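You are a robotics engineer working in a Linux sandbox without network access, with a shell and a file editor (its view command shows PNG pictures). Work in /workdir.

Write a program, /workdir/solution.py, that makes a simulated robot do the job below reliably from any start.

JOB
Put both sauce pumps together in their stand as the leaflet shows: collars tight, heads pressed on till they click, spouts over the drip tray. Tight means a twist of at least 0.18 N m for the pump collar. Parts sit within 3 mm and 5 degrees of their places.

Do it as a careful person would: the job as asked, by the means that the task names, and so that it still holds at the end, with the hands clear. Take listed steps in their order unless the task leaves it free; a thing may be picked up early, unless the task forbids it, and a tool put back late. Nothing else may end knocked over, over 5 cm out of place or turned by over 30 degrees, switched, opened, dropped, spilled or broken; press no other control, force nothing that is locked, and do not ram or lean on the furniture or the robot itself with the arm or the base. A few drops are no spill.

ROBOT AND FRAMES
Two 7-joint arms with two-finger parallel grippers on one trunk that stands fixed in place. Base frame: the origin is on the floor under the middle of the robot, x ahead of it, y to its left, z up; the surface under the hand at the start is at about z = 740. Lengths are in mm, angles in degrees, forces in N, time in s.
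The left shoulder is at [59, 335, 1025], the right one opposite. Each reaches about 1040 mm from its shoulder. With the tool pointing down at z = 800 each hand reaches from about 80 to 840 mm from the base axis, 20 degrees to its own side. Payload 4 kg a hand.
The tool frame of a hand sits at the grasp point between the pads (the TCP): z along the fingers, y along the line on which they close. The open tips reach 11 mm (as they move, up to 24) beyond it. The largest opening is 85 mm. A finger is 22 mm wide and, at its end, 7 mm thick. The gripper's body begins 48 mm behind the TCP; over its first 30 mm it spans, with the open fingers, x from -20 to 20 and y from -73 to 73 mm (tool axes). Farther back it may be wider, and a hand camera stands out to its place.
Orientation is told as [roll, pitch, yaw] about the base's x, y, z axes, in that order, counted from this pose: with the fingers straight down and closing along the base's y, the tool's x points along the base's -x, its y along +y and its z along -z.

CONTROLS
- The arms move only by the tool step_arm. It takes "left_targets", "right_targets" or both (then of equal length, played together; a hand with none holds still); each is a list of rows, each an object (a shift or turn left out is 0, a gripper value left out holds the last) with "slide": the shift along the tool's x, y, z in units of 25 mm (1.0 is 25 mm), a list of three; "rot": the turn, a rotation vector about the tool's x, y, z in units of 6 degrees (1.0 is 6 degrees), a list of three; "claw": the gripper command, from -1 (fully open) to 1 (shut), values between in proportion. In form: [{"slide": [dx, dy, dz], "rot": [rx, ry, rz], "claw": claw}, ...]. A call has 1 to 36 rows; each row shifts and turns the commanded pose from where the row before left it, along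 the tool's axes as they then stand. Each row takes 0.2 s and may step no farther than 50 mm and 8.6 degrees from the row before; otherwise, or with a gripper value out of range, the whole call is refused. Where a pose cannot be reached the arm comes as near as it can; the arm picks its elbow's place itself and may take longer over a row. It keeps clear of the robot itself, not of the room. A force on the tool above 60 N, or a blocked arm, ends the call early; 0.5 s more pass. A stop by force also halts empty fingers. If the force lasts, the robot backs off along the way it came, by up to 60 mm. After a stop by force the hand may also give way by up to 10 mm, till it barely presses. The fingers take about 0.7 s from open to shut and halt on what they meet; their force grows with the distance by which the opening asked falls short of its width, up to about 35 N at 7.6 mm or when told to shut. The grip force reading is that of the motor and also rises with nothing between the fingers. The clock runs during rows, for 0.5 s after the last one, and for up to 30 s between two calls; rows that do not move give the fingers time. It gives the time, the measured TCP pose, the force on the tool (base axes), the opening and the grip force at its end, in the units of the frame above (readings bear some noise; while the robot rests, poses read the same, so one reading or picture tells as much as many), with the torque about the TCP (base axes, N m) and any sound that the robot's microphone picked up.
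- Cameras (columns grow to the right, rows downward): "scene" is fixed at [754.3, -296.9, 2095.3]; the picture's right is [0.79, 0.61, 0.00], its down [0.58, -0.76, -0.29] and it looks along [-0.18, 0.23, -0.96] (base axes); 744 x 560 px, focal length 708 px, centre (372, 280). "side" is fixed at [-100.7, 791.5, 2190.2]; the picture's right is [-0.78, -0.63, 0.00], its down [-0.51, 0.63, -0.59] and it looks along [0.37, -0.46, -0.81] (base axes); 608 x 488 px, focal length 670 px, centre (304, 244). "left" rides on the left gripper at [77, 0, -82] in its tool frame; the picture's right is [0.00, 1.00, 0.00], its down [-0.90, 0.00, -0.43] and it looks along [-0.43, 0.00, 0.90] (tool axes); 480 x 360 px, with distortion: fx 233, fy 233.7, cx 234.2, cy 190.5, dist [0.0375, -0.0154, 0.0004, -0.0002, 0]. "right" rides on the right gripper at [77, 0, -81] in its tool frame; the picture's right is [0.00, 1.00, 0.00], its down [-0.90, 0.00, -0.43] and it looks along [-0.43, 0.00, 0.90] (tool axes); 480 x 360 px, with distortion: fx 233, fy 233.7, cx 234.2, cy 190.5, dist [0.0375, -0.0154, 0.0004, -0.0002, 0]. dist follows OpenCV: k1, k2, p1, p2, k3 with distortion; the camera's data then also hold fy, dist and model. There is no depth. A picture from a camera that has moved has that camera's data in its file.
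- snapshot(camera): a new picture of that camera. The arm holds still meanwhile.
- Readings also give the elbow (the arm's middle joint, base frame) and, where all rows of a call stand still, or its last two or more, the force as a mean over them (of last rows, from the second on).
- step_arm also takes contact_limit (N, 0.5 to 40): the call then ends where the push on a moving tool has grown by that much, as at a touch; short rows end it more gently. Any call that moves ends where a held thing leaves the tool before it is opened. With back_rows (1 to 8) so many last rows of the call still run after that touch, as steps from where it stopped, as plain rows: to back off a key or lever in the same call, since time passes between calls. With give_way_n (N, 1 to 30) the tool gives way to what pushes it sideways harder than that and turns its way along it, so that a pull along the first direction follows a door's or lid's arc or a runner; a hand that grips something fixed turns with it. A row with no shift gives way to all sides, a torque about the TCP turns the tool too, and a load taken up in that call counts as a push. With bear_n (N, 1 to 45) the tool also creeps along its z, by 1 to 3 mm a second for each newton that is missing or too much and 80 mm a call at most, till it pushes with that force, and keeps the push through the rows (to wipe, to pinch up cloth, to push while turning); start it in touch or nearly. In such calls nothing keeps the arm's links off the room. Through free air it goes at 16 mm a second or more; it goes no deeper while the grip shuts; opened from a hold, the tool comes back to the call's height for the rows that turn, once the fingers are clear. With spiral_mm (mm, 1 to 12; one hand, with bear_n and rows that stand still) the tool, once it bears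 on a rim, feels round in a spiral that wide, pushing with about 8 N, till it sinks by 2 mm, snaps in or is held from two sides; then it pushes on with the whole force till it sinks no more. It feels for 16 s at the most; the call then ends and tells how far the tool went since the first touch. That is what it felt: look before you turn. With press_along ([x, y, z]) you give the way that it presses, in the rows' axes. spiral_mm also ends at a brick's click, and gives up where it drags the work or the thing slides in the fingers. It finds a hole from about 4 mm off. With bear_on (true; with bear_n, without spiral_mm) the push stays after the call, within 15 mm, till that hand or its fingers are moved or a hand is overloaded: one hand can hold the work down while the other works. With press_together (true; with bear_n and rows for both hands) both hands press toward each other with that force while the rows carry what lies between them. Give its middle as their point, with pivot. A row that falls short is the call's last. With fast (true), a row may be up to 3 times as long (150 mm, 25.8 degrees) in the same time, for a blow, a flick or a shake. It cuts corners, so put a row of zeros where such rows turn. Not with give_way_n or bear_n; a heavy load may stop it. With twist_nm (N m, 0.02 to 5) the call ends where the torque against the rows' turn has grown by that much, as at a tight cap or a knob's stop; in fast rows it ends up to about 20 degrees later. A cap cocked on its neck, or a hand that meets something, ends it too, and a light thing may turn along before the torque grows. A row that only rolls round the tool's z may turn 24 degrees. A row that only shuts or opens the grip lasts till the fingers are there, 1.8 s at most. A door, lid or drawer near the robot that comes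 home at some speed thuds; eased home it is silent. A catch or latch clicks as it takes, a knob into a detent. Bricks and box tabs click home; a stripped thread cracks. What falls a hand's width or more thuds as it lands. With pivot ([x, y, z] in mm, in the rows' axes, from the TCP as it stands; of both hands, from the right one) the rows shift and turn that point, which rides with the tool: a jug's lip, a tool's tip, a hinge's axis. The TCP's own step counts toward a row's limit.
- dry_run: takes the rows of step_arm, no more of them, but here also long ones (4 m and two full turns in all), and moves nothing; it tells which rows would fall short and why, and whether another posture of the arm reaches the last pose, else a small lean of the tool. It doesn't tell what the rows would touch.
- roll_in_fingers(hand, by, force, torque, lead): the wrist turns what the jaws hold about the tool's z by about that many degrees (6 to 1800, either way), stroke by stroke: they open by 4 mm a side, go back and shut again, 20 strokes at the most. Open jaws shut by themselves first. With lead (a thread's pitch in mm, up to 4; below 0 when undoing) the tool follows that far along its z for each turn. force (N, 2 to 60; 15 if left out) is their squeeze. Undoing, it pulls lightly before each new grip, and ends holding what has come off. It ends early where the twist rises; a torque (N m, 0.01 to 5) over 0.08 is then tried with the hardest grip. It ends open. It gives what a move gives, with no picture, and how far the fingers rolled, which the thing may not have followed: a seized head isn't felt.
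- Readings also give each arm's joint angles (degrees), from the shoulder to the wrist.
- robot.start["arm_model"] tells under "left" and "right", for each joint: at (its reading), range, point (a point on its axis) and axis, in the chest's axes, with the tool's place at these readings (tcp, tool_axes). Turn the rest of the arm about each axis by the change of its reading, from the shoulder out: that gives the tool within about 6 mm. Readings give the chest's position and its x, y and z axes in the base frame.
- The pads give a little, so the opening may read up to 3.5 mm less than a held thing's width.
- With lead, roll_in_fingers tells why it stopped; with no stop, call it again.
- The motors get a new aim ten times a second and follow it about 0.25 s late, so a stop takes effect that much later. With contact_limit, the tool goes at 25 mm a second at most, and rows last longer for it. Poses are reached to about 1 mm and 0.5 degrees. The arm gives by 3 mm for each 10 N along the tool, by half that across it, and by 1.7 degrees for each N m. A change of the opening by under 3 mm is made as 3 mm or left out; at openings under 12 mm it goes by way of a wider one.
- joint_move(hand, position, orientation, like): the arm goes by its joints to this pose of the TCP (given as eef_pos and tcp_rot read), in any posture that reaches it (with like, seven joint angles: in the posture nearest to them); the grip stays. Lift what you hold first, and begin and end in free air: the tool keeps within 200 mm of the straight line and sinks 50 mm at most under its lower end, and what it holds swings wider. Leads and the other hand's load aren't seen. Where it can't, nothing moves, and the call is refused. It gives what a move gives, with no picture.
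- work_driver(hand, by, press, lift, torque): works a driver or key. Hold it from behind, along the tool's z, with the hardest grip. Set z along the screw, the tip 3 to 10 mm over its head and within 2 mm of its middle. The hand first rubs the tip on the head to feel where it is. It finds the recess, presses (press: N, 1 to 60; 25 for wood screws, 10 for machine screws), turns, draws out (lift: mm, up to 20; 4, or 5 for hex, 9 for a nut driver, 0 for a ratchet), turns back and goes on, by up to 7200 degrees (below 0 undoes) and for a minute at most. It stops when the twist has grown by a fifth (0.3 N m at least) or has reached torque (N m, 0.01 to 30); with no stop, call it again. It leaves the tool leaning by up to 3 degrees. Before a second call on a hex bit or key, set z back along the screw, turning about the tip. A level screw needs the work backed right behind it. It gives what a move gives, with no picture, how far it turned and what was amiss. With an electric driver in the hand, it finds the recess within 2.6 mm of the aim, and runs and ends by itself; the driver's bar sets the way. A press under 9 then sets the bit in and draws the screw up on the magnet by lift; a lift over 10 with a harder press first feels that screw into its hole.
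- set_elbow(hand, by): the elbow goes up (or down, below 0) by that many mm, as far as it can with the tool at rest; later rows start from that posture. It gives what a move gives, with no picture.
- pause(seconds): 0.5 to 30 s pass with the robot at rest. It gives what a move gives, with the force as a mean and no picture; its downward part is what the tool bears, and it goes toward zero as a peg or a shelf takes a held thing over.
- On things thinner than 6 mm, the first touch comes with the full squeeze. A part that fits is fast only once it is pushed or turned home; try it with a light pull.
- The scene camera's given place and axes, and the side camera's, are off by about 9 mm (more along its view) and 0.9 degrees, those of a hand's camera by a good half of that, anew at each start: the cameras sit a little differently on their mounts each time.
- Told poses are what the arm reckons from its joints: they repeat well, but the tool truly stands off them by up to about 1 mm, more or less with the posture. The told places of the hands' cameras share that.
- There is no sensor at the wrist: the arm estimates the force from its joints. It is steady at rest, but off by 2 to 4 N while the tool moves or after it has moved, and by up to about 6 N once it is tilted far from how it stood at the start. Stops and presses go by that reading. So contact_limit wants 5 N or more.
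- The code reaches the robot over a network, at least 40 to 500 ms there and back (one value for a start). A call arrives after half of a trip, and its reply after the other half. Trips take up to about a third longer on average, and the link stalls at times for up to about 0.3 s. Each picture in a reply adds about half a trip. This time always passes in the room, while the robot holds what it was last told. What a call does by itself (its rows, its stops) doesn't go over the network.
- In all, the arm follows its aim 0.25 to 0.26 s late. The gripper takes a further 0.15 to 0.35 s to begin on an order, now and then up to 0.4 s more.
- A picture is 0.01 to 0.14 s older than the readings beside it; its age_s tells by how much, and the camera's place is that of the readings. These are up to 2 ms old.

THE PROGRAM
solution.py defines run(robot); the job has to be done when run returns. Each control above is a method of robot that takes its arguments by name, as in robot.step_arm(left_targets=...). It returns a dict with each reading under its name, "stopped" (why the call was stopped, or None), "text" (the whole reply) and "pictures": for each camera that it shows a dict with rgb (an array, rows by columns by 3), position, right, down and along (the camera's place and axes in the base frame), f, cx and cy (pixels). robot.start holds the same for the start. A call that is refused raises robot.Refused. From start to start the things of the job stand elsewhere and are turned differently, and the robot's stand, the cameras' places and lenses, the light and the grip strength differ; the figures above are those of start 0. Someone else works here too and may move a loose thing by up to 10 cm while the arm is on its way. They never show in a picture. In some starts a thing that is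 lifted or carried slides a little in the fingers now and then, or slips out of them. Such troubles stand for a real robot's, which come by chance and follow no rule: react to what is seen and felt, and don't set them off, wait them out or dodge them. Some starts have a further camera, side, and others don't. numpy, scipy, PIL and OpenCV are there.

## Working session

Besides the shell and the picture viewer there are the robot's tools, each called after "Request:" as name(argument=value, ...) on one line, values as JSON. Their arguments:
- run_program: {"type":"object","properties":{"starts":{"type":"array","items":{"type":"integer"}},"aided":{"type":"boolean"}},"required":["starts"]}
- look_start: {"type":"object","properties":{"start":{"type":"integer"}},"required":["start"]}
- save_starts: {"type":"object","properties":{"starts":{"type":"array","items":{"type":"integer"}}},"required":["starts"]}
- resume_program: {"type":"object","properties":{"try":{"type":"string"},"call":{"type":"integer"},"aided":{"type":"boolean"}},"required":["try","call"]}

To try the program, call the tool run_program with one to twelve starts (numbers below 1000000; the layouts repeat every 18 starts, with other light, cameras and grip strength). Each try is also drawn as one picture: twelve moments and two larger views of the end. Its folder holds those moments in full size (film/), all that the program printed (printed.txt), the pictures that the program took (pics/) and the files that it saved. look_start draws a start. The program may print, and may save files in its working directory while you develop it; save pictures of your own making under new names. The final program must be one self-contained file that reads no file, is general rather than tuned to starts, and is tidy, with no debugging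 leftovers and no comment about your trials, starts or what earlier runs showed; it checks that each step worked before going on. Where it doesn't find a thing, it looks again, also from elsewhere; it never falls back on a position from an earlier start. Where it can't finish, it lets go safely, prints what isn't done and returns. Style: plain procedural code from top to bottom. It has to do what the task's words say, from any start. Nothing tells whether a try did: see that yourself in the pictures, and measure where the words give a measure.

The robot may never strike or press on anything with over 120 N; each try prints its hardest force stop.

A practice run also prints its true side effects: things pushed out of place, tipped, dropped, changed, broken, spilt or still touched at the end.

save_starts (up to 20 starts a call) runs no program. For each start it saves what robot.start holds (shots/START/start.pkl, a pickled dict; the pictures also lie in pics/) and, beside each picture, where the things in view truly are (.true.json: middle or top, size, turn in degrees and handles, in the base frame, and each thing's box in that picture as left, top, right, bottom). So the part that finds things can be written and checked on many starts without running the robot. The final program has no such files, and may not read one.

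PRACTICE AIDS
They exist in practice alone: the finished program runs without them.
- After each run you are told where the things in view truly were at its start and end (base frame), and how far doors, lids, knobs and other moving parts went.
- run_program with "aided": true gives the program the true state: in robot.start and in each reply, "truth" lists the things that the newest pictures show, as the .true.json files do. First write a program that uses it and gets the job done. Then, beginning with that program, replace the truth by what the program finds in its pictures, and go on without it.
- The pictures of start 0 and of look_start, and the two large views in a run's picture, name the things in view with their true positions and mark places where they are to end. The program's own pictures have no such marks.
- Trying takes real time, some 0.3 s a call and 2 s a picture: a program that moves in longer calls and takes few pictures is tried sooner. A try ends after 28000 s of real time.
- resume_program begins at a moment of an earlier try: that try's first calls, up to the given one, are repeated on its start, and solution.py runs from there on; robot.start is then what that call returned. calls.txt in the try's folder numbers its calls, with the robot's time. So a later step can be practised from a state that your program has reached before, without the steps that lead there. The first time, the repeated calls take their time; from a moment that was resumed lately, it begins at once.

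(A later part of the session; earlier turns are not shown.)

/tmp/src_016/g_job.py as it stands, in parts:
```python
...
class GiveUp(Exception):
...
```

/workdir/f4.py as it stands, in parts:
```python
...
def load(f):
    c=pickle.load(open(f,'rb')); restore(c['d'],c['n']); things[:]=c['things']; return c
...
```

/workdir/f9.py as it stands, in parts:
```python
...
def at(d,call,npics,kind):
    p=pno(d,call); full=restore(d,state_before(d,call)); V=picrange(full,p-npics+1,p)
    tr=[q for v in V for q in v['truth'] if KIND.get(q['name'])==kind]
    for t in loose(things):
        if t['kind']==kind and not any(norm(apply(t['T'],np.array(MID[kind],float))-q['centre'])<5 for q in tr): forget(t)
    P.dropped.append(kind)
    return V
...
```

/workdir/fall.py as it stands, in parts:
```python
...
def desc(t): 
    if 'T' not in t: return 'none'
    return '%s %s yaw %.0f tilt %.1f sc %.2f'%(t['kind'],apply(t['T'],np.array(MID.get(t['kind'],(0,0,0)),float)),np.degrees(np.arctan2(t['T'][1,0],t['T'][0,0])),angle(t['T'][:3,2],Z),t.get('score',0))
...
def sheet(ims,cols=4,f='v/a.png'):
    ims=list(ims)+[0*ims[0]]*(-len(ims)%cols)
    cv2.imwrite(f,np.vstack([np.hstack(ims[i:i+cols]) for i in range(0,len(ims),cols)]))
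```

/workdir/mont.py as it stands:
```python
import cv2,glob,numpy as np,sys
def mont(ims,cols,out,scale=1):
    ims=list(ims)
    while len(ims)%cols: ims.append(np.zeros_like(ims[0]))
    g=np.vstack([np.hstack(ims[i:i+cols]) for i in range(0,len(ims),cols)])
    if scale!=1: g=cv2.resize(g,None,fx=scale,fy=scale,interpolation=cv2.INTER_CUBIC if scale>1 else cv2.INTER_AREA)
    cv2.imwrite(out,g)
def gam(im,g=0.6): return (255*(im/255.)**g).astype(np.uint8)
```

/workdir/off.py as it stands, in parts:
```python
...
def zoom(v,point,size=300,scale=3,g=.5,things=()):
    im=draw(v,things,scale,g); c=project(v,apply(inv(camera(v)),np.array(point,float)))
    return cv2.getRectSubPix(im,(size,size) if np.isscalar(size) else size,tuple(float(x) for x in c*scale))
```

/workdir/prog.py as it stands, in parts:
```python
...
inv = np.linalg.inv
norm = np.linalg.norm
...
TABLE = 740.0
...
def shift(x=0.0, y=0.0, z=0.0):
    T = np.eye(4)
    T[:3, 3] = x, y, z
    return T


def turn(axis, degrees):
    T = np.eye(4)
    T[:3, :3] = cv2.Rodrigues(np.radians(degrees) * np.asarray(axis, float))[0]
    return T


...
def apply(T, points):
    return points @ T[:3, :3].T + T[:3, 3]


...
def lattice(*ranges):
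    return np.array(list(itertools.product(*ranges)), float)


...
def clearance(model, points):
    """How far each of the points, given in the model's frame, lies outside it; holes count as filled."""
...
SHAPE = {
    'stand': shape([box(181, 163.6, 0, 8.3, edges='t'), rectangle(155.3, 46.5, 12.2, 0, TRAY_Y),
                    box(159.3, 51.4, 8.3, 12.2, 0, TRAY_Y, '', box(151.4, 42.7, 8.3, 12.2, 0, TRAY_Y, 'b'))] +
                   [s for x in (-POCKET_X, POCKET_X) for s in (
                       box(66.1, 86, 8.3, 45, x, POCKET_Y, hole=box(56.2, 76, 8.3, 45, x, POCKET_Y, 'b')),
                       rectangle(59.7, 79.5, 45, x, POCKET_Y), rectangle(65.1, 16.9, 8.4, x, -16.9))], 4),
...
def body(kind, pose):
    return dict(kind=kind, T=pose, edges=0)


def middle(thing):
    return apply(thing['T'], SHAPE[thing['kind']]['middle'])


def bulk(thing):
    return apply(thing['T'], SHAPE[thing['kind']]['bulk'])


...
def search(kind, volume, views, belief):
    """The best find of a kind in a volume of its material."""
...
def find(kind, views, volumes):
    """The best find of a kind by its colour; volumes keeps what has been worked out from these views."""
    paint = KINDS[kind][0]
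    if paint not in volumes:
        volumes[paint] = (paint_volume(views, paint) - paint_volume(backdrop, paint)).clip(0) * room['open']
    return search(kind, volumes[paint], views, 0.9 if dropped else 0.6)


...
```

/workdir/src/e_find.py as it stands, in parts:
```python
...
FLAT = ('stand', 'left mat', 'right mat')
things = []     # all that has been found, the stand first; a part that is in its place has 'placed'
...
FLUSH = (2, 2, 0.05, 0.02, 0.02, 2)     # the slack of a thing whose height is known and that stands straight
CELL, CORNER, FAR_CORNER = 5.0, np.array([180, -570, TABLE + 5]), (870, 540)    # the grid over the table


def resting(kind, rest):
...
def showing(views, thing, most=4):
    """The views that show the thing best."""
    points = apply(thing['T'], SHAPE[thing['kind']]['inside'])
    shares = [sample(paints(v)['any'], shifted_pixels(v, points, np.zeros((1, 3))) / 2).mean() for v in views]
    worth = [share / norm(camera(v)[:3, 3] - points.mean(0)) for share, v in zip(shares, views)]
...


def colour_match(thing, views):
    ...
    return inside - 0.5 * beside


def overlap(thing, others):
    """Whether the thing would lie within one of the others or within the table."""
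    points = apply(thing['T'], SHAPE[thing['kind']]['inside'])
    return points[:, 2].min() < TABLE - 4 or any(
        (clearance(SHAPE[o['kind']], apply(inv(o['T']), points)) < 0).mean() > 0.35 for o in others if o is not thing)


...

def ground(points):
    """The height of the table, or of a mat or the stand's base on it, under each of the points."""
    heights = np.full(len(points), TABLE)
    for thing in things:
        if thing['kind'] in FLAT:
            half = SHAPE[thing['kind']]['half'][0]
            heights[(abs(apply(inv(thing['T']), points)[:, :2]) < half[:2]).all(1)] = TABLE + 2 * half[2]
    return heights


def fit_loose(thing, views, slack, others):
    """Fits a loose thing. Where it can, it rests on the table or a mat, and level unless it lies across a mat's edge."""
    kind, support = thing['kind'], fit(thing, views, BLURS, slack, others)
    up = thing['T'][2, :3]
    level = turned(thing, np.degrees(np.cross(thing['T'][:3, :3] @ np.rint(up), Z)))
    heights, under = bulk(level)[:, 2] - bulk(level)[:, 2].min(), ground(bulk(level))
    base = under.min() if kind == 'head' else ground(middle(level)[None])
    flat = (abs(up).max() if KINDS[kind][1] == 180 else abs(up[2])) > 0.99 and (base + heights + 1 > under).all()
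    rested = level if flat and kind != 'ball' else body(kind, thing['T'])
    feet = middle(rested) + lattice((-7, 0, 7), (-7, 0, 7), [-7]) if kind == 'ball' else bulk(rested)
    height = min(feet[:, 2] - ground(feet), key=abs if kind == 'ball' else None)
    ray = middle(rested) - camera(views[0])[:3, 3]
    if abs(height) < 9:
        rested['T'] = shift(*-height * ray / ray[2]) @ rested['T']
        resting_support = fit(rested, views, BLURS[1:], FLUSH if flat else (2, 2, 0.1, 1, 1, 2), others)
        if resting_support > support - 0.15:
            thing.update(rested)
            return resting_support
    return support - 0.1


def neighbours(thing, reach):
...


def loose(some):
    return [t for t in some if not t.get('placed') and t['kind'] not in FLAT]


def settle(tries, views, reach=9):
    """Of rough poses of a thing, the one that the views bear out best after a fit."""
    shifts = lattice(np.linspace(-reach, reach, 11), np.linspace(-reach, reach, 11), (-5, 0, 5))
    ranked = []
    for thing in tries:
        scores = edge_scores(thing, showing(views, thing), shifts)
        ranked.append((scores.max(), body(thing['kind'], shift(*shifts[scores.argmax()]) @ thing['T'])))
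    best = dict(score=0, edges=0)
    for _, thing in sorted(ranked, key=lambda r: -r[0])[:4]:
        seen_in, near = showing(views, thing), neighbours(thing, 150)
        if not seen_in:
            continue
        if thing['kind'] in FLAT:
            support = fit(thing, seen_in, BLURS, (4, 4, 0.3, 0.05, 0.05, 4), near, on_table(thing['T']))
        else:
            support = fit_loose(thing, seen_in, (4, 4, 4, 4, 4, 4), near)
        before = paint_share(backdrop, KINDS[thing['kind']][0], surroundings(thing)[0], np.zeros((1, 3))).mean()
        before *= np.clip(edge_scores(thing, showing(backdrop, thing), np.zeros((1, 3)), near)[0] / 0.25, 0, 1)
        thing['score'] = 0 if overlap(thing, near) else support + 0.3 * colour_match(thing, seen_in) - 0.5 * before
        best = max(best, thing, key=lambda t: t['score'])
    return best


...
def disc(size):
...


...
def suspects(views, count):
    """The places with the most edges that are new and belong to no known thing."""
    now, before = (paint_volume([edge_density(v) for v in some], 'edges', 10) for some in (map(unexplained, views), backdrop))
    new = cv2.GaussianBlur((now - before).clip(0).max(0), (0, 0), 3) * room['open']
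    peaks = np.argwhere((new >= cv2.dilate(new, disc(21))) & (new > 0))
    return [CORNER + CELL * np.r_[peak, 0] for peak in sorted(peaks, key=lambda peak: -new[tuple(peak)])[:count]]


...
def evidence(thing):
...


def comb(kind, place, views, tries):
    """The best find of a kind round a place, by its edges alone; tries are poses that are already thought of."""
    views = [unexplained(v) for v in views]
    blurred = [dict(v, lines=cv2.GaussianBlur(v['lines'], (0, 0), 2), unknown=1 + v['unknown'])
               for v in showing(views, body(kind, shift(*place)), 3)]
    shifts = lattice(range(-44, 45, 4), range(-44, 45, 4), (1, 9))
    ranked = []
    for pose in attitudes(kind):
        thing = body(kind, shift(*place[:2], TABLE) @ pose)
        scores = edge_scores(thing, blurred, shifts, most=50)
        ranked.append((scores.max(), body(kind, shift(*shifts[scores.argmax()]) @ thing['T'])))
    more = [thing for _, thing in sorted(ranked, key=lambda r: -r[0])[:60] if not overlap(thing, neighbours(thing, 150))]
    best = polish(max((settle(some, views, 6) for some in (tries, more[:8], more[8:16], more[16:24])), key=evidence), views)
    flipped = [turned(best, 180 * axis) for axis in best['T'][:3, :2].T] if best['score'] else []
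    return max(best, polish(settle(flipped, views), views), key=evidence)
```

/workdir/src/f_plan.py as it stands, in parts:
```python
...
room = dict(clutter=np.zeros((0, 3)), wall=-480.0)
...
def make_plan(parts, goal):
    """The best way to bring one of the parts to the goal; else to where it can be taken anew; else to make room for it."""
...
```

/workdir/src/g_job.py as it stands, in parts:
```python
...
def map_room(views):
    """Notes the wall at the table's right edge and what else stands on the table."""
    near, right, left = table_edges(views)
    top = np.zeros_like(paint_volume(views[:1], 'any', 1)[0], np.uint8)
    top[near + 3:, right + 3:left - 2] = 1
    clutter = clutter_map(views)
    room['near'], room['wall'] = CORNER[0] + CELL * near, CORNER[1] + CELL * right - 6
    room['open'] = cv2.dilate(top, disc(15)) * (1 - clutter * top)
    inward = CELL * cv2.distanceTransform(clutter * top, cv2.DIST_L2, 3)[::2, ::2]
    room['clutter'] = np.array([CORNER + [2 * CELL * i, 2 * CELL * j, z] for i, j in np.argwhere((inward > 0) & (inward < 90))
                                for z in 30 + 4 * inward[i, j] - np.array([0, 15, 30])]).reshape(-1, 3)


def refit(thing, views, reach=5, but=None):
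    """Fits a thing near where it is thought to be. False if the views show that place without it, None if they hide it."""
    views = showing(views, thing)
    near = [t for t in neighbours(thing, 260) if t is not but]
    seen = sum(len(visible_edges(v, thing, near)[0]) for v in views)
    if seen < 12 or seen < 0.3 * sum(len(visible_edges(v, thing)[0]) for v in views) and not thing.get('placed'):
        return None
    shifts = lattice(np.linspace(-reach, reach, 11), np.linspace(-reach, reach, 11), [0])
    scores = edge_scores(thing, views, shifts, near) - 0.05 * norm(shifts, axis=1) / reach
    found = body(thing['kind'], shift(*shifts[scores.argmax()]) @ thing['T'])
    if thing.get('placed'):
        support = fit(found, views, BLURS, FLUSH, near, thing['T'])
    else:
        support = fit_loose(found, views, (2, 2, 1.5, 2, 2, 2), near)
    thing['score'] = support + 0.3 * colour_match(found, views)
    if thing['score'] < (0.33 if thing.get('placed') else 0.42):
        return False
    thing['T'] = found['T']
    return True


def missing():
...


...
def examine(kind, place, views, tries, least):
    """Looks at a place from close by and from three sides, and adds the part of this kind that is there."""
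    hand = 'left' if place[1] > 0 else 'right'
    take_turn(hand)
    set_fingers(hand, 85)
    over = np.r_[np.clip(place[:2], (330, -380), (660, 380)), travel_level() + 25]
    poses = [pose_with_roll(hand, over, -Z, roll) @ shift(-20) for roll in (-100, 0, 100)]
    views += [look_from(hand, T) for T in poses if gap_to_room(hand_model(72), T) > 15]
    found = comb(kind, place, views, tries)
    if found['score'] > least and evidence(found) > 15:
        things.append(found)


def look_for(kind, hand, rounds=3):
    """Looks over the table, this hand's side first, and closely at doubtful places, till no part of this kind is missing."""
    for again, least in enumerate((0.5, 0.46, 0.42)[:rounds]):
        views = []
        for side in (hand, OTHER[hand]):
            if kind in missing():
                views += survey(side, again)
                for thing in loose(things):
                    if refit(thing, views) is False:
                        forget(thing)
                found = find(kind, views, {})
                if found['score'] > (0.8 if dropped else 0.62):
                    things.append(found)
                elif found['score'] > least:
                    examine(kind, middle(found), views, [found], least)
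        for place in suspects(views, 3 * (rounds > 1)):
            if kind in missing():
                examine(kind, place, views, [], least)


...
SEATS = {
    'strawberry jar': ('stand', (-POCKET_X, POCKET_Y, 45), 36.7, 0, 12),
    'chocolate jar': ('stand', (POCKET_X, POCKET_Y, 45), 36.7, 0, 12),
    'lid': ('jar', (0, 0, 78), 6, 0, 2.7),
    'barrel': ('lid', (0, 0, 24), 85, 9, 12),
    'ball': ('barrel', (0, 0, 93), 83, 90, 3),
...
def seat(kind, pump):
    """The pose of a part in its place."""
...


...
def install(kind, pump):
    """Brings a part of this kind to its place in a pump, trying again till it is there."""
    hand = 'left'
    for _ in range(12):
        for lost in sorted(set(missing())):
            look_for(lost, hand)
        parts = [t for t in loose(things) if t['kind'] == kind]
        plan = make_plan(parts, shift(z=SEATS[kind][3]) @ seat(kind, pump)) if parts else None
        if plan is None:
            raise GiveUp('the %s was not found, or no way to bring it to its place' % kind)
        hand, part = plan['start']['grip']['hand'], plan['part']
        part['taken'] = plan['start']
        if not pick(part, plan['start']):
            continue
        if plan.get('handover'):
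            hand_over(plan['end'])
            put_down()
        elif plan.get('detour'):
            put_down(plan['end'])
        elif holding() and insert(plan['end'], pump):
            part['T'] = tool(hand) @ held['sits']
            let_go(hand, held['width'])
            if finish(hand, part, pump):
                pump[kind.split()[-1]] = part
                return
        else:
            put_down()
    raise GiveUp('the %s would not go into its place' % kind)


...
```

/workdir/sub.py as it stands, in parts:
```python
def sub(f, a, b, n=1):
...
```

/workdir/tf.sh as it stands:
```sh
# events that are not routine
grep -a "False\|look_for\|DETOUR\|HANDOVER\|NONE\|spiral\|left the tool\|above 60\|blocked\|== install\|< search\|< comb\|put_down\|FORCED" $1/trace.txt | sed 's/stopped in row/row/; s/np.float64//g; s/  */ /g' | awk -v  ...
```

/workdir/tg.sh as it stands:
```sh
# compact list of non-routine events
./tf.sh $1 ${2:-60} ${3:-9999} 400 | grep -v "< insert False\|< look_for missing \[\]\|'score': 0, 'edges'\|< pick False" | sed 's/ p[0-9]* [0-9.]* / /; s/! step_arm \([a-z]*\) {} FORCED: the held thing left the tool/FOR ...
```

```bash
cd /workdir && for s in 209 213 215 216 217; do echo "=== $s"; ./tg.sh runs/025_start$s | cut -c1-210 | tail -22; done
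```

```text
=== 209
 649 make_plan right price 7 tilt 90 w 26 HANDOVER at [352 95 760]
 652 refit False head [363 82. 758] yaw 68 tilt 77 sc 0.08 | err [-73 176. -4] tyaw -56 ttilt 80 
 668 search head [377 99 764] yaw -87 tilt 166 sc 1.06 | err [-59 193 1] tyaw -56 ttilt 80
 669 make_plan right price 3 tilt 165 w 23 HANDOVER at [360 98 758]
 672 refit False head [377 99 764] yaw -87 tilt 166 sc 0.08 | err [-59 193 1] tyaw -56 ttilt 80 
 688 search head [374 100 766] yaw -93 tilt 163 sc 0.89 | err [-62 194 3] tyaw -56 ttilt 80
 689 make_plan right price 3 tilt 165 w 23 HANDOVER at [358 102 760]
 692 refit False head [374 100 766] yaw -93 tilt 163 sc 0.09 | err [-62 194 3] tyaw -56 ttilt 80 
 708 search head [373 124 754] yaw 131 tilt 82 sc 0.79 | err [-63 218 -8] tyaw -56 ttilt 80
 717 comb head [359 71 769] yaw -138 tilt 94 sc 0.27 | err [-77 165 6] tyaw -56 ttilt 80 edges 224 at [357 116 755]
 732 search head [441 -93. 756] yaw 160 tilt 82 sc 0.36 | err [ 4 1. -6] tyaw -56 ttilt 80
 758 comb head [ 825 -274. 763. ] yaw -75 tilt 16 sc 0.37 | err [ 388 -180. -0. ] tyaw -56 ttilt 80 edges 402 at [ 865. -275.
 774 search head [709 148 755. ] yaw -82 tilt 73 sc 0.72 | err [ 226 176 -140. ] tyaw 16 ttilt 0
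 783 comb head [709 148. 755] yaw -77 tilt 70 sc 0.19 | err [ 226 176. -139] tyaw 16 ttilt 0 edges 620 at [721 160 758]
 799 search head [441 -92. 758] yaw 145 tilt 81 sc 0.35 | err [ 4 2. -4] tyaw -56 ttilt 80
 806 comb head [806 144 768] yaw -130 tilt 72 sc 0.37 | err [ 323 172 -126] tyaw 16 ttilt 0 edges 648 at [865. 150. 745.]
 809 comb head [900 465 762] yaw -67 tilt 76 sc 0.46 | err [ 417 493 -132] tyaw 16 ttilt 0 edges 170 at [865. 435. 745.]
 833 search head [318 106 762] yaw 108 tilt 166 sc 0.75 | err [-118 200 -0] tyaw -56 ttilt 80
 842 comb head [355 77 768] yaw 144 tilt 157 sc 0.35 | err [-81 171 5] tyaw -56 ttilt 80 edges 371 at [334 112 757]
 857 search head [ 432 -102 764] yaw 163 tilt 9 sc 0.38 | err [-4 -8 1] tyaw -56 ttilt 80
 864 comb head [803. 147 755] yaw -87 tilt 74 sc 0.40 | err [ 320. 175 -139] tyaw 16 ttilt 0 edges 668 at [865. 155. 745.]
 881 look_for missing ['head']
=== 213
2099 ! step_arm right {} row 6 (right hand): the held thing left the tool; the commanded pose is now the ['heard: thud'] [638
2101 put_down None
2117 search lid [ 652 -240 751] yaw -171 tilt 0 sc 0.92 | err [ 0 0 -0] tyaw -171 ttilt 0 
2134 search lid [ 440 -417 752. ] yaw 28 tilt 0 sc 0.18 | err [-211 -176 -0. ] tyaw -171 ttilt 0
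2142 comb lid [ 307 -278. 766] yaw -2 tilt 165 sc 0.36 | err [-344 -37. 14] tyaw -171 ttilt 0 edges 915 at [ 310. -290. 745.]
2172 search lid [ 437 -423 752. ] yaw 119 tilt 180 sc 0.18 | err [-214 -182 -0. ] tyaw -171 ttilt 0 
2188 search lid [320 259 762. ] yaw 66 tilt 0 sc 0.20 | err [-215 250 -15. ] tyaw 101 ttilt 90
2228 search lid [ 452 -436 752. ] yaw 27 tilt 180 sc 0.12 | err [-199 -195 0. ] tyaw -171 ttilt 0
2244 search lid [ 443 -444 752. ] yaw 53 tilt 180 sc 0.11 | err [-208 -203 -0. ] tyaw -171 ttilt 0
2268 look_for missing ['lid']
2274 refit False lid [ 652 -241. 752. ] yaw -170 tilt 0 sc 0.13 | err [-22 52. -0. ] tyaw -171 ttilt 0 
2290 search lid [ 689 -323 751] yaw -169 tilt 0 sc 0.95 | err [ 0 1 -0] tyaw -170 ttilt 0 
2307 search lid [ 441 -409 752. ] yaw 136 tilt 180 sc 0.14 | err [-247 -84 -0. ] tyaw -170 ttilt 0
2349 search lid [444 328 762. ] yaw 171 tilt 0 sc 0.26 | err [-91 319 -15. ] tyaw 101 ttilt 90 
2365 search lid [322 259 769] yaw 65 tilt 12 sc 0.23 | err [-213 250 -7] tyaw 101 ttilt 90
2405 search lid [ 458 -429 761] yaw 50 tilt 15 sc 0.14 | err [-230 -104 9] tyaw -170 ttilt 0 
2421 search lid [ 455 -447 752. ] yaw 72 tilt 180 sc 0.10 | err [-233 -122 0. ] tyaw -170 ttilt 0
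2445 look_for missing ['lid']
2465 ! step_arm right spiral
2469 ! step_arm right spiral
2473 ! step_arm right spiral
2480 put_down None
=== 215
 576 make_plan right price 5 tilt 0 w 41 CLEARING DETOUR tray at [ 381. -280 758]
 590 put_down None
 591 make_plan right price 3 tilt 135 w 22 HANDOVER at [ 387 -304 770. ] 
 594 refit False barrel [ 387 -297 770] yaw 47 tilt 96 sc 0.19 | err [-216 -208 -69] tyaw -105 ttilt 86 
 610 search barrel [399 179. 797] yaw 6 tilt 9 sc 0.26 | err [-197 231. -8] tyaw 53 ttilt 0
 626 search barrel [628 -98 796. ] yaw 1 tilt 16 sc 0.26 | err [ 24 -9 -44. ] tyaw -105 ttilt 86
 643 comb barrel [ 656 -235 773] yaw -11 tilt 100 sc 0.44 | err [ 52 -146 -66] tyaw -105 ttilt 86 edges 522 at [ 670. -225. 7
 652 comb barrel [889 204 785] yaw -96 tilt 33 sc 0.63 | err [292 256 -20] tyaw 53 ttilt 0 edges 271 at [865. 235. 745.]
 658 refit False barrel [890 206 785] yaw 27 tilt 29 sc 0.41 | err [293 258 -20] tyaw 53 ttilt 0 
 674 refit False ball [ 578 -127 747. ] yaw 0 tilt 0 sc 0.31 | err [ 0 -0 -0. ] tyaw -148 ttilt 117 
 674 search barrel [ 615 -125 765. ] yaw -105 tilt 84 sc 0.67 | err [ 11 -36 -75. ] tyaw -105 ttilt 86 
 700 search barrel [880 -90 786] yaw -3 tilt 0 sc 0.77 | err [276 -1 -53] tyaw -105 ttilt 86 
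 708 comb barrel [876 -91 786] yaw -3 tilt 0 sc 0.52 | err [272 -2 -53] tyaw -105 ttilt 86 edges 192 at [880 -90 793] 
 708 look_for missing ['ball']
 712 refit False barrel [876 -91 786] yaw -168 tilt 0 sc 0.37 | err [272 -2 -53] tyaw -105 ttilt 86 
 728 search ball [ 578 -128 747. ] yaw 0 tilt 0 sc 1.03 | err [ 0 -1 -0. ] tyaw -148 ttilt 117 
 728 look_for missing ['barrel']
 744 search barrel [498 107 787] yaw 1 tilt 15 sc 0.53 | err [-98 159 -18] tyaw 53 ttilt 0 
 753 comb barrel [507 112 788] yaw -178 tilt 165 sc 0.33 | err [-89 164 -17] tyaw 53 ttilt 0 edges 250 at [499 105 794]
 769 search barrel [850 81 760] yaw -21 tilt 77 sc 0.72 | err [253 133 -45] tyaw 53 ttilt 0
 777 comb barrel [862 62 753] yaw 179 tilt 87 sc 0.55 | err [265 114 -52] tyaw 53 ttilt 0 edges 335 at [847 75 761]
 777 make_plan NONE 
=== 216
 98 == install lid
 109 FORCED left [] [636, 49, 907]
 111 put_down None
 127 search lid [ 349 -314 755] yaw 174 tilt 7 sc 0.57 | err [-320 -126 -6] tyaw -29 ttilt 0 
 150 search lid [676 101 753] yaw 86 tilt 164 sc 0.19 | err [ 45 47 -82] tyaw -14 ttilt 7
 160 comb lid [842 115 752. ] yaw -4 tilt 180 sc 0.45 | err [211 61 -84. ] tyaw -14 ttilt 7 edges 707 at [810. 155. 745.]
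 194 search lid [849 153 757] yaw 3 tilt 153 sc 0.56 | err [218 99 -78] tyaw -14 ttilt 7 
 202 comb lid [848 142 757] yaw -3 tilt 158 sc 0.60 | err [217 88 -78] tyaw -14 ttilt 7 edges 861 at [847 152 762]
 223 ! step_arm right spiral
 227 ! step_arm right spiral
 231 ! step_arm right spiral
 234 == install lid
 234 make_plan NONE 
=== 217
 385 ! step_arm left {} row 3 (left hand): the held thing left the tool; the commanded pose is now the [] [540, 220, 814]
 387 put_down None
 403 search lid [540 220 762] yaw 160 tilt 0 sc 0.97 | err [0 0 0] tyaw 160 ttilt 0
 422 ! step_arm left spiral
 426 ! step_arm left spiral
 430 ! step_arm left spiral
 437 put_down None
 456 ! step_arm left spiral
 460 ! step_arm left spiral
 464 ! step_arm left spiral
 471 put_down None
 490 ! step_arm left spiral
 494 ! step_arm left spiral
 498 ! step_arm left spiral
 505 put_down None
 515 ! step_arm left {} row 5 (left hand): the held thing left the tool; the commanded pose is now the [] [502, 173, 908]
 517 put_down None
 532 search lid [540 220 762] yaw 146 tilt 0 sc 0.97 | err [-0 -0 0] tyaw 146 ttilt 0
 538 refit False lid [540 220 762. ] yaw 146 tilt 0 sc 0.22 | err [-2 30 -0. ] tyaw 146 ttilt 0 
 554 search lid [542 190 762] yaw 146 tilt 0 sc 0.98 | err [-0 0 0] tyaw 146 ttilt 0
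 564 ! step_arm left {} row 4 (left hand): the held thing left the tool; the commanded pose is now the [] [524, 173, 907]
 566 put_down None
```

```bash
cd /workdir && cat > t38.py <<'EOF'
import glob,re,collections,numpy as np
R=collections.defaultdict(list)
for f in sorted(glob.glob('runs/0[12][2-9]_*/trace.txt')+glob.glob('runs/02*/trace.txt')):
    if int(f[5:8])<22: continue
    for l in open(f,errors='ignore'):
        m=re.search(r'< refit (\w+) ([a-z ]+) \[(.*?)\] yaw \S+ tilt (\S+) sc (\S+) \| err \[(.*?)\]',l)
        if m and m[1]!='None':
            e=np.linalg.norm([float(x) for x in m[6].split()])
            R[m[2].split()[-1]].append((float(m[5]),e,m[1]))
for k,v in R.items():
    v=sorted(set(v))
    print(k,len(v),'TRUE lowest',[s for s,e,_ in v if e<4][:14],'\n     FALSE highest',[(s,round(e)) for s,e,_ in v if e>8][-12:])
EOF
python t38.py
```

```text
jar 295 TRUE lowest [0.33, 0.34, 0.35, 0.35, 0.36, 0.36, 0.37, 0.38, 0.4, 0.4, 0.42, 0.42, 0.43, 0.43] 
     FALSE highest [(0.13, 74)]
barrel 443 TRUE lowest [0.39, 0.41, 0.45, 0.46, 0.47, 0.48, 0.5, 0.5, 0.51, 0.51, 0.51, 0.51, 0.51, 0.53] 
     FALSE highest [(0.41, 392), (0.44, 308), (0.51, 309), (0.52, 277), (0.54, 276), (0.54, 392), (0.57, 261), (0.58, 282), (0.59, 279), (0.61, 260), (0.64, 279), (0.66, 279)]
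stand 68 TRUE lowest [0.71, 0.72, 0.76, 0.77, 0.79, 0.79, 0.81, 0.81, 0.83, 0.83, 0.83, 0.84, 0.85, 0.85] 
     FALSE highest []
lid 462 TRUE lowest [0.51, 0.6, 0.61, 0.62, 0.64, 0.65, 0.66, 0.66, 0.67, 0.67, 0.68, 0.7, 0.7, 0.71] 
     FALSE highest [(0.07, 76), (0.13, 57), (0.15, 63), (0.22, 31)]
collar 487 TRUE lowest [0.55, 0.6, 0.63, 0.64, 0.65, 0.65, 0.66, 0.67, 0.69, 0.69, 0.7, 0.7, 0.7, 0.71] 
     FALSE highest [(0.1, 55), (0.27, 23)]
plunger 559 TRUE lowest [0.35, 0.38, 0.4, 0.4, 0.41, 0.42, 0.44, 0.44, 0.44, 0.45, 0.45, 0.45, 0.46, 0.47] 
     FALSE highest [(0.06, 72), (0.07, 80), (0.08, 161), (0.09, 85), (0.1, 92), (0.22, 34), (0.38, 10), (0.48, 10), (0.54, 14)]
ball 378 TRUE lowest [0.25, 0.31, 0.66, 0.68, 0.69, 0.73, 0.74, 0.74, 0.74, 0.74, 0.75, 0.76, 0.78, 0.79] 
     FALSE highest [(0.08, 76), (0.09, 134)]
head 595 TRUE lowest [0.47, 0.49, 0.55, 0.55, 0.55, 0.6, 0.61, 0.61, 0.61, 0.61, 0.62, 0.62, 0.63, 0.64] 
     FALSE highest [(0.49, 12), (0.52, 28), (0.53, 28), (0.57, 27), (0.58, 27), (0.58, 27), (0.6, 26), (0.65, 26), (0.69, 27), (0.7, 27), (0.72, 27), (0.73, 28)]
tray 325 TRUE lowest [0.64, 0.64, 0.69, 0.7, 0.71, 0.72, 0.72, 0.72, 0.73, 0.73, 0.74, 0.74, 0.75, 0.75] 
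     FALSE highest [(0.13, 13), (0.14, 23), (0.74, 8), (0.79, 9), (0.83, 12)]
```

```bash
cd /workdir && ./tg.sh runs/025_start217 | cut -c1-210 | head -24; cat tf.sh; sed -n 1,60p off.py
```

```text
 67 FORCED left [] [480, 114, 949]
 69 put_down None
 85 search strawberry jar [587 117 774. ] yaw 86 tilt 88 sc 0.93 | err [ 0 0 -0. ] tyaw 90 ttilt 92
 87 make_plan right price 6 tilt 60 w 74 DETOUR at [592 115 773] 
 102 put_down None
 120 == install chocolate jar
 130 ! step_arm right {} row 13 (right hand): the held thing left the tool; the commanded pose is now th ['heard: thud'] [532
 134 put_down None
 150 search chocolate jar [ 605. -109 773] yaw -129 tilt 91 sc 0.95 | err [-0. 0 0] tyaw 57 ttilt 90
 152 make_plan left price 4 tilt 105 w 74 HANDOVER at [ 600 -106 773] 
 176 put_down None
 213 == install lid
 233 ! step_arm left spiral
 237 ! step_arm left spiral
 241 ! step_arm left spiral
 248 put_down None
 267 ! step_arm left spiral
 271 ! step_arm left spiral
 275 ! step_arm left spiral
 282 put_down None
 291 ! step_arm left {} row 3 (left hand): the held thing left the tool; the commanded pose is now the [] [540, 218, 814]
 293 put_down None
 308 search lid [542. 218 762] yaw 160 tilt 0 sc 0.95 | err [-0. -0 0] tyaw 160 ttilt 0
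 327 ! step_arm left spiral
# events that are not routine
grep -a "False\|look_for\|DETOUR\|HANDOVER\|NONE\|spiral\|left the tool\|above 60\|blocked\|== install\|< search\|< comb\|put_down\|FORCED" $1/trace.txt | sed 's/stopped in row/row/; s/np.float64//g; s/  */ /g' | awk -v a=${2:-60} -v b=${3:-9999} '$1>=a && $1<=b' | grep -v "> put_down\|> look_for" | awk '/== install/{h=$0; next} {if(h!="")print h; h=""; print}' | cut -c1-${4:-150}
# offline helpers: load program pieces and recorded runs
import glob,pickle,json,time,sys,os
src=''.join(open(f).read()+'\n' for f in sorted(glob.glob('/workdir/src/*.py')))
open('/workdir/prog.py','w').write(src)
import prog as P
from prog import *
from mont import mont,gam
KIND={'pump stand':'stand','jar lid':'lid','pump barrel':'barrel','valve ball':'ball','pump plunger':'plunger','pump collar':'collar','pump head':'head','drip tray':'tray','strawberry jar':'strawberry jar','chocolate jar':'chocolate jar'}
MID={'stand':(0,0,22.5),'lid':(0,0,12),'barrel':(0,0,46.5),'ball':(0,0,0),'plunger':(0,0,51),'collar':(0,0,13.3),'head':(0,-36,13.3),'tray':(0,0,9.5),'strawberry jar':(0,0,39),'chocolate jar':(0,0,39)}
def rundir(s): return sorted(glob.glob(f'/workdir/runs/*_start{s}'))[-1]
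def load_run(d,only=None,make=True):
    L=pickle.load(open(d+'/log.pkl','rb')); files=[f for f in sorted(glob.glob(d+'/pics/*.png')) if not os.path.basename(f).startswith('000')]
    views=[];i=0;truth={}
    for n,k,r in L:
        if n=='snapshot':
            f=files[i]; i+=1; h=k['camera']
            if h in HANDS and (only is None or only(i-1)):
                p=dict(r['pictures'][h]); p['rgb']=cv2.imread(f)[:,:,::-1].copy()
                v=make_view(p,h,P.tool(h),P.reading[h+'_width']); v['file']=f; v['truth']=r.get('truth'); views.append(v)
        elif n!='dry_run': P.reading.update(r)
        for t in r.get('truth',[]):
            if t['name'] in KIND: truth[(t['name'],t['centre'][1]>0 and 'stand' not in t['name'])]=t
    return views,list(truth.values())
def truth_body(t):
    k=KIND[t['name']]; b=body(k,shift(*t['centre'])@turn(Z,t['yaw'])@shift(*(-np.array(MID[k])))); b['truth']=t
    if k=='stand': b['T'][2,3]=740
    return b
def draw(view,things,scale=2,g=.6,others=()):
    im=cv2.resize(gam(view['rgb'][:,:,::-1],g),None,fx=scale,fy=scale,interpolation=cv2.INTER_CUBIC)
    for t in things:
        _,uv,_=visible_edges(view,t,others)
        for u,v in (uv+.5)*scale-.5: cv2.circle(im,(int(u*8),int(v*8)),5,(0,255,0),-1,cv2.LINE_AA,3)
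    return im
def crop(view,thing,size=240,scale=3,others=(),g=.6,things=None):
    im=draw(view,things or [thing],scale,g,others); c=project(view,apply(inv(camera(view))@thing['T'],SHAPE[thing['kind']]['inside'].mean(0)))
    return cv2.getRectSubPix(im,(size,size),tuple(float(x) for x in c*scale))
np.set_printoptions(suppress=True,linewidth=200,precision=2)
def pic(d,n):
    """view of the n-th picture (1-based, as pN in trace) with the mounts of that run"""
    st=pickle.load(open(sorted(glob.glob(d+'/state*.pkl'))[0],'rb')); mount.update(st['mount']); bias.update(st['bias']); wood.update(st['wood'])
    return load_run(d,lambda i:i==n-1)[0][0]
def zoom(v,point,size=300,scale=3,g=.5,things=()):
    im=draw(v,things,scale,g); c=project(v,apply(inv(camera(v)),np.array(point,float)))
    return cv2.getRectSubPix(im,(size,size) if np.isscalar(size) else size,tuple(float(x) for x in c*scale))
```

```bash
cd /workdir && python - <<'EOF'
from sub import *
E='src/e_find.py'
sub(E,'''def overlap(thing, others):
    """Whether the thing would lie within one of the others or within the table."""
    points = apply(thing['T'], SHAPE[thing['kind']]['inside'])
    return points[:, 2].min() < TABLE - 4 or any(
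        (clearance(SHAPE[o['kind']], apply(inv(o['T']), points)) < 0).mean() > 0.35 for o in others if o is not thing)
''','''def loose(some):
    return [t for t in some if not t.get('placed') and t['kind'] not in FLAT]


def overlap(thing, others):
    """Whether the thing would lie within one of the others or within the table."""
    points = apply(thing['T'], SHAPE[thing['kind']]['inside'])
    return points[:, 2].min() < TABLE - 4 or any(
        (clearance(SHAPE[o['kind']], apply(inv(o['T']), points)) < 0).mean() > (0.12 if loose([o]) else 0.35) for o in others)
''')
sub(E,'''def loose(some):
    return [t for t in some if not t.get('placed') and t['kind'] not in FLAT]


def settle''','''def settle''')
sub(E,'''def ground(points):
    """The height of the table, or of a mat or the stand's base on it, under each of the points."""''','''def ground(points, margin=0):
    """The height of the table, or of a mat or the stand's base on it that is taken as wider by margin, under each of the points."""''')
sub(E,"[:, :2]) < half[:2]).all(1)] = TABLE","[:, :2]) < half[:2] + margin).all(1)] = TABLE")
sub(E,'''    feet = middle(rested) + lattice((-7, 0, 7), (-7, 0, 7), [-7]) if kind == 'ball' else bulk(rested)
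    height = min(feet[:, 2] - ground(feet), key=abs if kind == 'ball' else None)
''','''    feet, doubt = (middle(rested)[None] - 7 * Z, 7) if kind == 'ball' else (bulk(rested), 3)
    height = min((min(feet[:, 2] - ground(feet, margin)) for margin in (0, -doubt, doubt)), key=abs)
''')
sub(E,'''        thing['score'] = 0 if overlap(thing, near) else support + 0.3 * colour_match(thing, seen_in) - 0.5 * before
''','''        enough = min(thing['edges'] / (40 if thing['kind'] == 'ball' else 120), 1)
        thing['support'] = support
        thing['score'] = 0 if overlap(thing, near) else enough * (support + 0.3 * colour_match(thing, seen_in) - 0.5 * before)
''')
EOF
cat > f12.py <<'EOF'
from f9 import *
ims=[]
for d,call,n,kind in [('025_start217',150,7,'chocolate jar'),('025_start217',85,7,'strawberry jar'),('025_start217',156,2,'chocolate jar')]:
    V=at(d,call,n,kind)
    if n==7: t=find(kind,V,{})
    else: t=first
    if call==150: first=t
    S=showing(V,t); print(desc(t),t['edges'],len(S))
    for ax in [None,0,1]:
        u=dict(t) if ax is None else body(kind,t['T']@shift(z=39)@turn(np.eye(3)[ax],180)@shift(z=-39))
        s=fit_loose(u,S,(2,2,2,2,2,2),neighbours(u,150)); print('  ',ax,desc(u),'sup %.2f col %.2f edges %d'%(s,colour_match(u,S),u['edges']), (s-.25)*u['edges'])
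        if ax!=1: ims+=[zoom(v,middle(t),(300,240),2,things=[u]) for v in S[:2]]
sheet(ims,4)
EOF
rm -f v/a.png; grep -a -n "chocolate" runs/025_start217/trace.txt | cut -c1-170 | sed -n 1,24p; python f12.py
```

```text
11:  57 p23   119.8 < search chocolate jar [ 619.1 -332.8  786.7] yaw 82 tilt 12.4 sc 0.94 | err [ 0.1  0.2 -0.3] tyaw 82.0 ttilt 13 
41:  85 p32   189.1   < refit None chocolate jar [ 619.1 -332.8  786.7] yaw 82 tilt 12.4 sc 0.94 | err [ 0.1  0.2 -0.3] tyaw 82.0 ttilt 13 
84: 120 p40   252.5 == install chocolate jar
87: 124 p41   257.7   < refit True chocolate jar [ 620.2 -333.   786.7] yaw 82 tilt 10.3 sc 0.73 | err [ 1.2 -0.  -0.3] tyaw 82.0 ttilt 13 
89: 126 p42   259.0   < refit True chocolate jar [ 619.8 -332.9  786.9] yaw 82 tilt 10.7 sc 0.69 | err [ 0.8  0.1 -0.1] tyaw 82.0 ttilt 13 
91: 126 p42   259.0   < refit True chocolate jar [ 620.  -333.   786.9] yaw 82 tilt 10.5 sc 0.72 | err [ 1.   0.  -0.1] tyaw 82.0 ttilt 13 
95: 131 p43   268.2   in hand moved(tool) [-3.5  0.1  0.9] [ 0.5 -6.1 -1.2] w 36.3 chocolate jar [531.6 -48.3 910.9] yaw 155 tilt 7.4 sc 0.28 | err [-73.4  61.7 137.9] ty
100: 134 p43   273.0 > look_for missing ['chocolate jar']
115: 150 p50   300.1   < search chocolate jar [ 605.  -109.5  773.4] yaw -129 tilt 91.0 sc 0.95 | err [-0.   0.5  0.4] tyaw 57.0 ttilt 90 cpu 3
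119: 155 p51   313.9   < refit True chocolate jar [ 604.9 -109.7  773.1] yaw 57 tilt 90.0 sc 0.89 | err [-0.1  0.3  0.1] tyaw 57.0 ttilt 90 
121: 157 p52   315.4   < refit True chocolate jar [ 604.7 -110.1  773.3] yaw 60 tilt 89.4 sc 0.83 | err [-0.3 -0.1  0.3] tyaw 57.0 ttilt 90 
123: 157 p52   315.4   < refit True chocolate jar [ 604.6 -110.1  773.5] yaw 59 tilt 89.6 sc 0.82 | err [-0.4 -0.1  0.5] tyaw 57.0 ttilt 90 
127: 163 p53   327.3   in hand moved(tool) [-0.2 -0.   0.4] [0.8 0.3 0.1] w 74.1 chocolate jar [ 535.7   27.2 1054. ] yaw 70 tilt 50.2 sc 0.86 | err [-0.3  0.2  0. ] tyaw
130: 172 p54   350.8   in hand moved(tool) [ 0.2 -0.1 -0.3] [ 0.6  0.  -0.4] w 53.8 chocolate jar [339.8  60.2 912.4] yaw 140 tilt 0.6 sc 0.80 | err [-0.2  0.2  0.4] tyaw
135: 180 p55   360.2   < refit True chocolate jar [339.7  60.5 779. ] yaw 140 tilt 0.0 sc 0.89 | err [-0.3  0.5 -0. ] tyaw 140.0 ttilt 0 
136: 182 p56   361.5   < refit True chocolate jar [339.5  60.3 779. ] yaw 140 tilt 0.0 sc 0.85 | err [-0.5  0.3 -0. ] tyaw 140.0 ttilt 0 
137: 182 p56   361.5   < refit True chocolate jar [339.6  60.3 778.9] yaw 140 tilt 0.0 sc 0.87 | err [-0.4  0.3 -0.1] tyaw 140.0 ttilt 0 
140: 187 p57   370.6   in hand moved(tool) [-0.1  0.2 -0.1] [ 0.  0. -0.] w 53.8 chocolate jar [526.  -22.7 911.2] yaw 159 tilt 0.4 sc 0.73 | err [0.  0.3 0.2] tyaw 159.0
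142: 190 p58   373.5   in hand moved(tool) [ 0.   0.1 -0. ] [ 0. -0. -0.] w 53.8 chocolate jar [539.9  14.3 830. ] yaw 159 tilt 0.2 sc 0.73 | err [-0.1 -0.7 -0. ] tyaw 15
146: 194 p59   379.3   < refit True chocolate jar [539.5  14.6 787.3] yaw -21 tilt 0.0 sc 0.78 | err [-0.5  0.6  0.3] tyaw 159.0 ttilt 0 
162: 206 p62   398.5   < refit True chocolate jar [539.6  14.2 787.3] yaw -20 tilt 0.0 sc 0.71 | err [-0.4  0.2  0.3] tyaw 159.0 ttilt 0 
chocolate jar [ 605.   -109.47  773.36] yaw -129 tilt 91.0 sc 0.95 699 4
   None chocolate jar [ 604.99 -109.47  773.38] yaw -129 tilt 91.0 sc 0.95 sup 0.72 col 0.75 edges 699 330.0130844834192
   0 chocolate jar [ 604.97 -109.51  773.48] yaw -130 tilt 88.9 sc 0.00 sup 0.71 col 0.75 edges 675 308.4935581760996
   1 chocolate jar [ 604.97 -109.51  773.48] yaw 50 tilt 88.9 sc 0.00 sup 0.71 col 0.76 edges 675 308.49355817610393
strawberry jar [587.31 117.08 773.79] yaw 86 tilt 88.2 sc 0.93 734 4
   None strawberry jar [587.3  117.13 773.91] yaw 86 tilt 88.2 sc 0.93 sup 0.72 col 0.75 edges 740 344.3965573113222
   0 strawberry jar [587.21 117.15 773.88] yaw 87 tilt 91.9 sc 0.00 sup 0.74 col 0.77 edges 646 316.4382986063324
   1 strawberry jar [587.2  117.15 773.89] yaw -93 tilt 91.9 sc 0.00 sup 0.74 col 0.77 edges 646 314.5460244371435Traceback (most recent call last):
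  File "/workdir/f12.py", line 4, in <module>
    V=at(d,call,n,kind)
  File "/workdir/f9.py", line 9, in at
    p=pno(d,call); full=restore(d,state_before(d,call)); V=picrange(full,p-npics+1,p)
  File "/workdir/f9.py", line 4, in pno
    return [int(l.split()[1][1:]) for l in tracelines(d) if l.split() and l.split()[0]==str(call)][-1]
           ~~~~~~~~~~~~~~~~~~~~~~~~~~~~~~~~~~~~~~~~~~~~~~~~~~~~~~~~~~~~~~~~~~~~~~~~~~~~~~~~~~~~~~~^^^^
IndexError: list index out of range
```

View /workdir/v/a.png

```text
The path /workdir/v/a.png does not exist. Please provide a valid path.
```

```bash
cd /workdir && sed -i "s/156,2,/157,2,/" f12.py && rm -f v/a.png; python f12.py | tail -4
```

```text
chocolate jar [ 605.   -109.47  773.36] yaw -129 tilt 91.0 sc 0.95 699 2
   None chocolate jar [ 604.64 -110.13  773.41] yaw -121 tilt 89.6 sc 0.95 sup 0.71 col 0.42 edges 200 92.50752622243601
   0 chocolate jar [ 604.9  -110.29  773.38] yaw -116 tilt 91.4 sc 0.00 sup 0.71 col 0.51 edges 200 92.5104983182564
   1 chocolate jar [ 604.9  -110.29  773.38] yaw 64 tilt 91.4 sc 0.00 sup 0.71 col 0.54 edges 200 92.51049831825861
```

View /workdir/v/a.png

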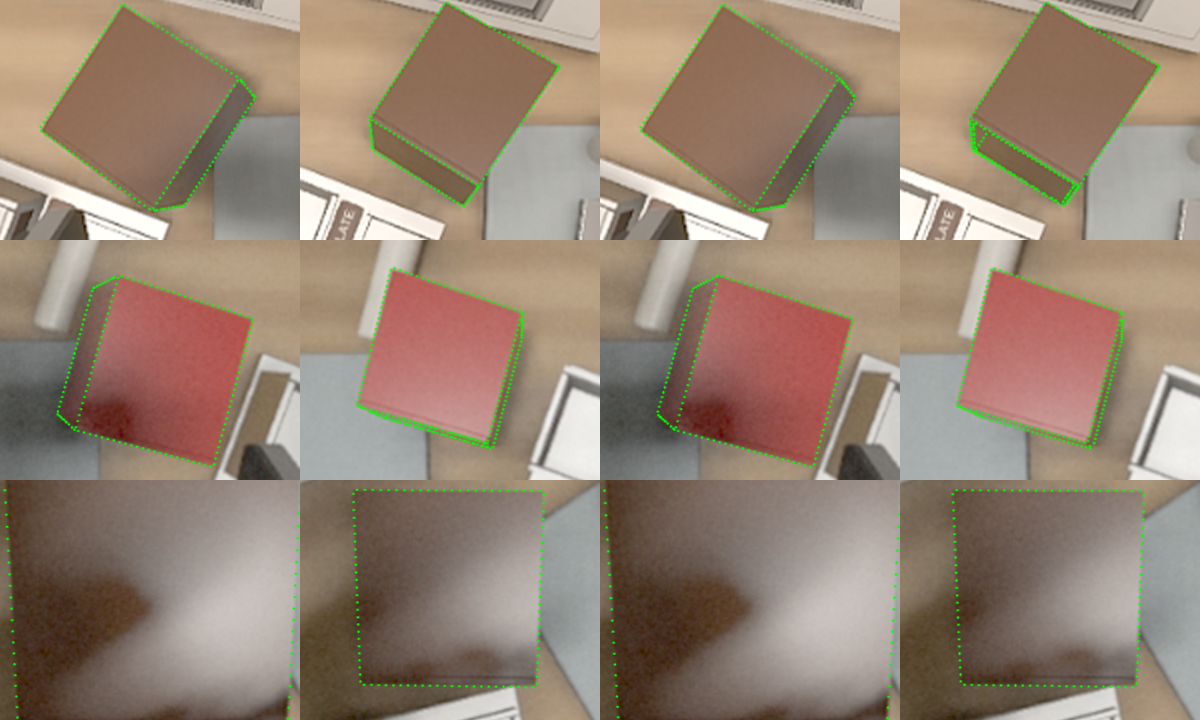

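```bash
cd /workdir && cat > t39.py <<'EOF'
import glob,pickle,re,collections,numpy as np,sys
KIND={'jar lid':'lid','pump barrel':'barrel','valve ball':'ball','pump plunger':'plunger','pump collar':'collar','pump head':'head','drip tray':'tray','strawberry jar':'jar','chocolate jar':'jar'}
R=collections.defaultdict(list)
for d in sorted(glob.glob('runs/0*')):
    if int(d[5:8])<int(sys.argv[1]) : continue
    try: L=pickle.load(open(d+'/log.pkl','rb'))
    except Exception: continue
    seen=set(); p=0
    for i,(n,k,r) in enumerate(L):
        if n=='snapshot':
            p+=1
            for t in r.get('truth',[]):
                if t['name'] in KIND and t['tilt']>40 and t['centre'][2]<850 and t['name']!='valve ball':
                    key=(t['name'],round(t['tilt']/25))
                    if key not in seen:
                        seen.add(key); R[KIND[t['name']]].append('%s:p%d:%d@z%d'%(d[5:8]+'_'+d[14:],p,t['tilt'],t['centre'][2]))
for k,v in R.items(): print(k,*v)
EOF
python t39.py 22
```

```text
barrel 022_122:p1:87@z753 022_122:p46:95@z759 022_127:p1:87@z753 024_200:p64:87@z753 024_205:p64:87@z753 024_206:p90:86@z761 025_210:p46:87@z753 025_212:p1:87@z753 025_215:p66:87@z763 025_217:p1:87@z753
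head 022_122:p107:86@z759 022_124:p120:77@z751 024_203:p118:168@z756 024_203:p129:77@z761 024_205:p113:148@z760 024_205:p143:177@z759 024_207:p118:174@z761 024_208:p114:77@z761 025_209:p177:79@z763 025_210:p187:175@z758 025_210:p204:77@z57 025_211:p162:95@z763 025_214:p157:77@z761
lid 024_201:p41:157@z757 025_211:p50:180@z752 025_213:p69:90@z777 025_215:p36:180@z762 025_216:p79:60@z794
plunger 024_202:p93:43@z789 025_209:p66:84@z752 025_210:p159:75@z760 025_211:p111:92@z754 025_213:p31:58@z783
jar 024_204:p31:74@z777 025_213:p31:90@z787 025_213:p44:180@z779 025_214:p31:64@z791 025_217:p26:92@z774 025_217:p39:180@z831 025_217:p43:90@z773
```

```bash
cd /workdir && cp -r src /tmp/src_025 && python - <<'EOF'
from sub import *
E='src/e_find.py'; G='src/g_job.py'; F='src/f_plan.py'
sub(E,"        thing['support'] = support\n","")
sub(E,"'edges', 10) for some","'edges') for some")
sub(E,"    shifts = lattice(range(-44, 45, 4), range(-44, 45, 4), (1, 9))\n",
"""    on_stand = clearance(SHAPE['stand'], apply(inv(things[0]['T']), place[None]))[0] < 30
    shifts = lattice(range(-44, 45, 4), range(-44, 45, 4), (1, 9) + (45, 90) * int(on_stand))
""")
sub(E,"""CELL, CORNER, FAR_CORNER = 5.0, np.array([180, -570, TABLE + 5]), (870, 540)    # the grid over the table
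""","""CELL, CORNER, FAR_CORNER = 5.0, np.array([180, -570, TABLE + 5]), (870, 540)    # the grid over the table
FARTHEST = 805  # how far ahead the hand cameras see the table well
""")
sub(G,"""    room['open'] = cv2.dilate(top, disc(15)) * (1 - clutter * top)
""","""    room['open'] = cv2.dilate(top, disc(15)) * (1 - clutter * top)
    room['open'][int((FARTHEST - CORNER[0]) / CELL):] = 0
""")
sub(G,"if thing['score'] < (0.33 if thing.get('placed') else 0.42):","if thing['score'] < (0.33 if thing.get('placed') or thing['kind'] == 'plunger' else 0.42):")
sub(G,"    if found['score'] > least and evidence(found) > 15:","    if found['score'] > least and evidence(found) > 15 and middle(found)[0] < FARTHEST:")
sub(G,"""                if found['score'] > (0.8 if dropped else 0.62):
                    things.append(found)
                elif found['score'] > least:
""","""                if found['score'] > 0.62 and (kind == 'ball' or not dropped):
                    things.append(found)
                elif found['score'] > 0.3:
""")
sub(G,"""        for lost in sorted(set(missing())):
            look_for(lost, hand)
        parts = [t for t in loose(things) if t['kind'] == kind]
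        plan = make_plan(parts, shift(z=SEATS[kind][3]) @ seat(kind, pump)) if parts else None
        if plan is None:
            raise GiveUp('the %s was not found, or no way to bring it to its place' % kind)
""","""        while missing():
            lost = missing()[0]
            look_for(lost, hand)
            if lost in missing():
                raise GiveUp('a %s is nowhere to be seen' % lost)
        plan = make_plan([t for t in loose(things) if t['kind'] == kind], shift(z=SEATS[kind][3]) @ seat(kind, pump))
        if plan is None:
            raise GiveUp('there is no way to bring the %s to its place' % kind)
""")
EOF
grep -n "missing()" src/g_job.py
```

```text
110:def missing():
129:        if missing():
133:            for kind in missing():
138:    if missing():
139:        raise GiveUp('not found: ' + ', '.join(missing()))
164:            if kind in missing():
175:            if kind in missing():
454:    if 'ball' not in missing():
507:        while missing():
508:            lost = missing()[0]
510:            if lost in missing():
```

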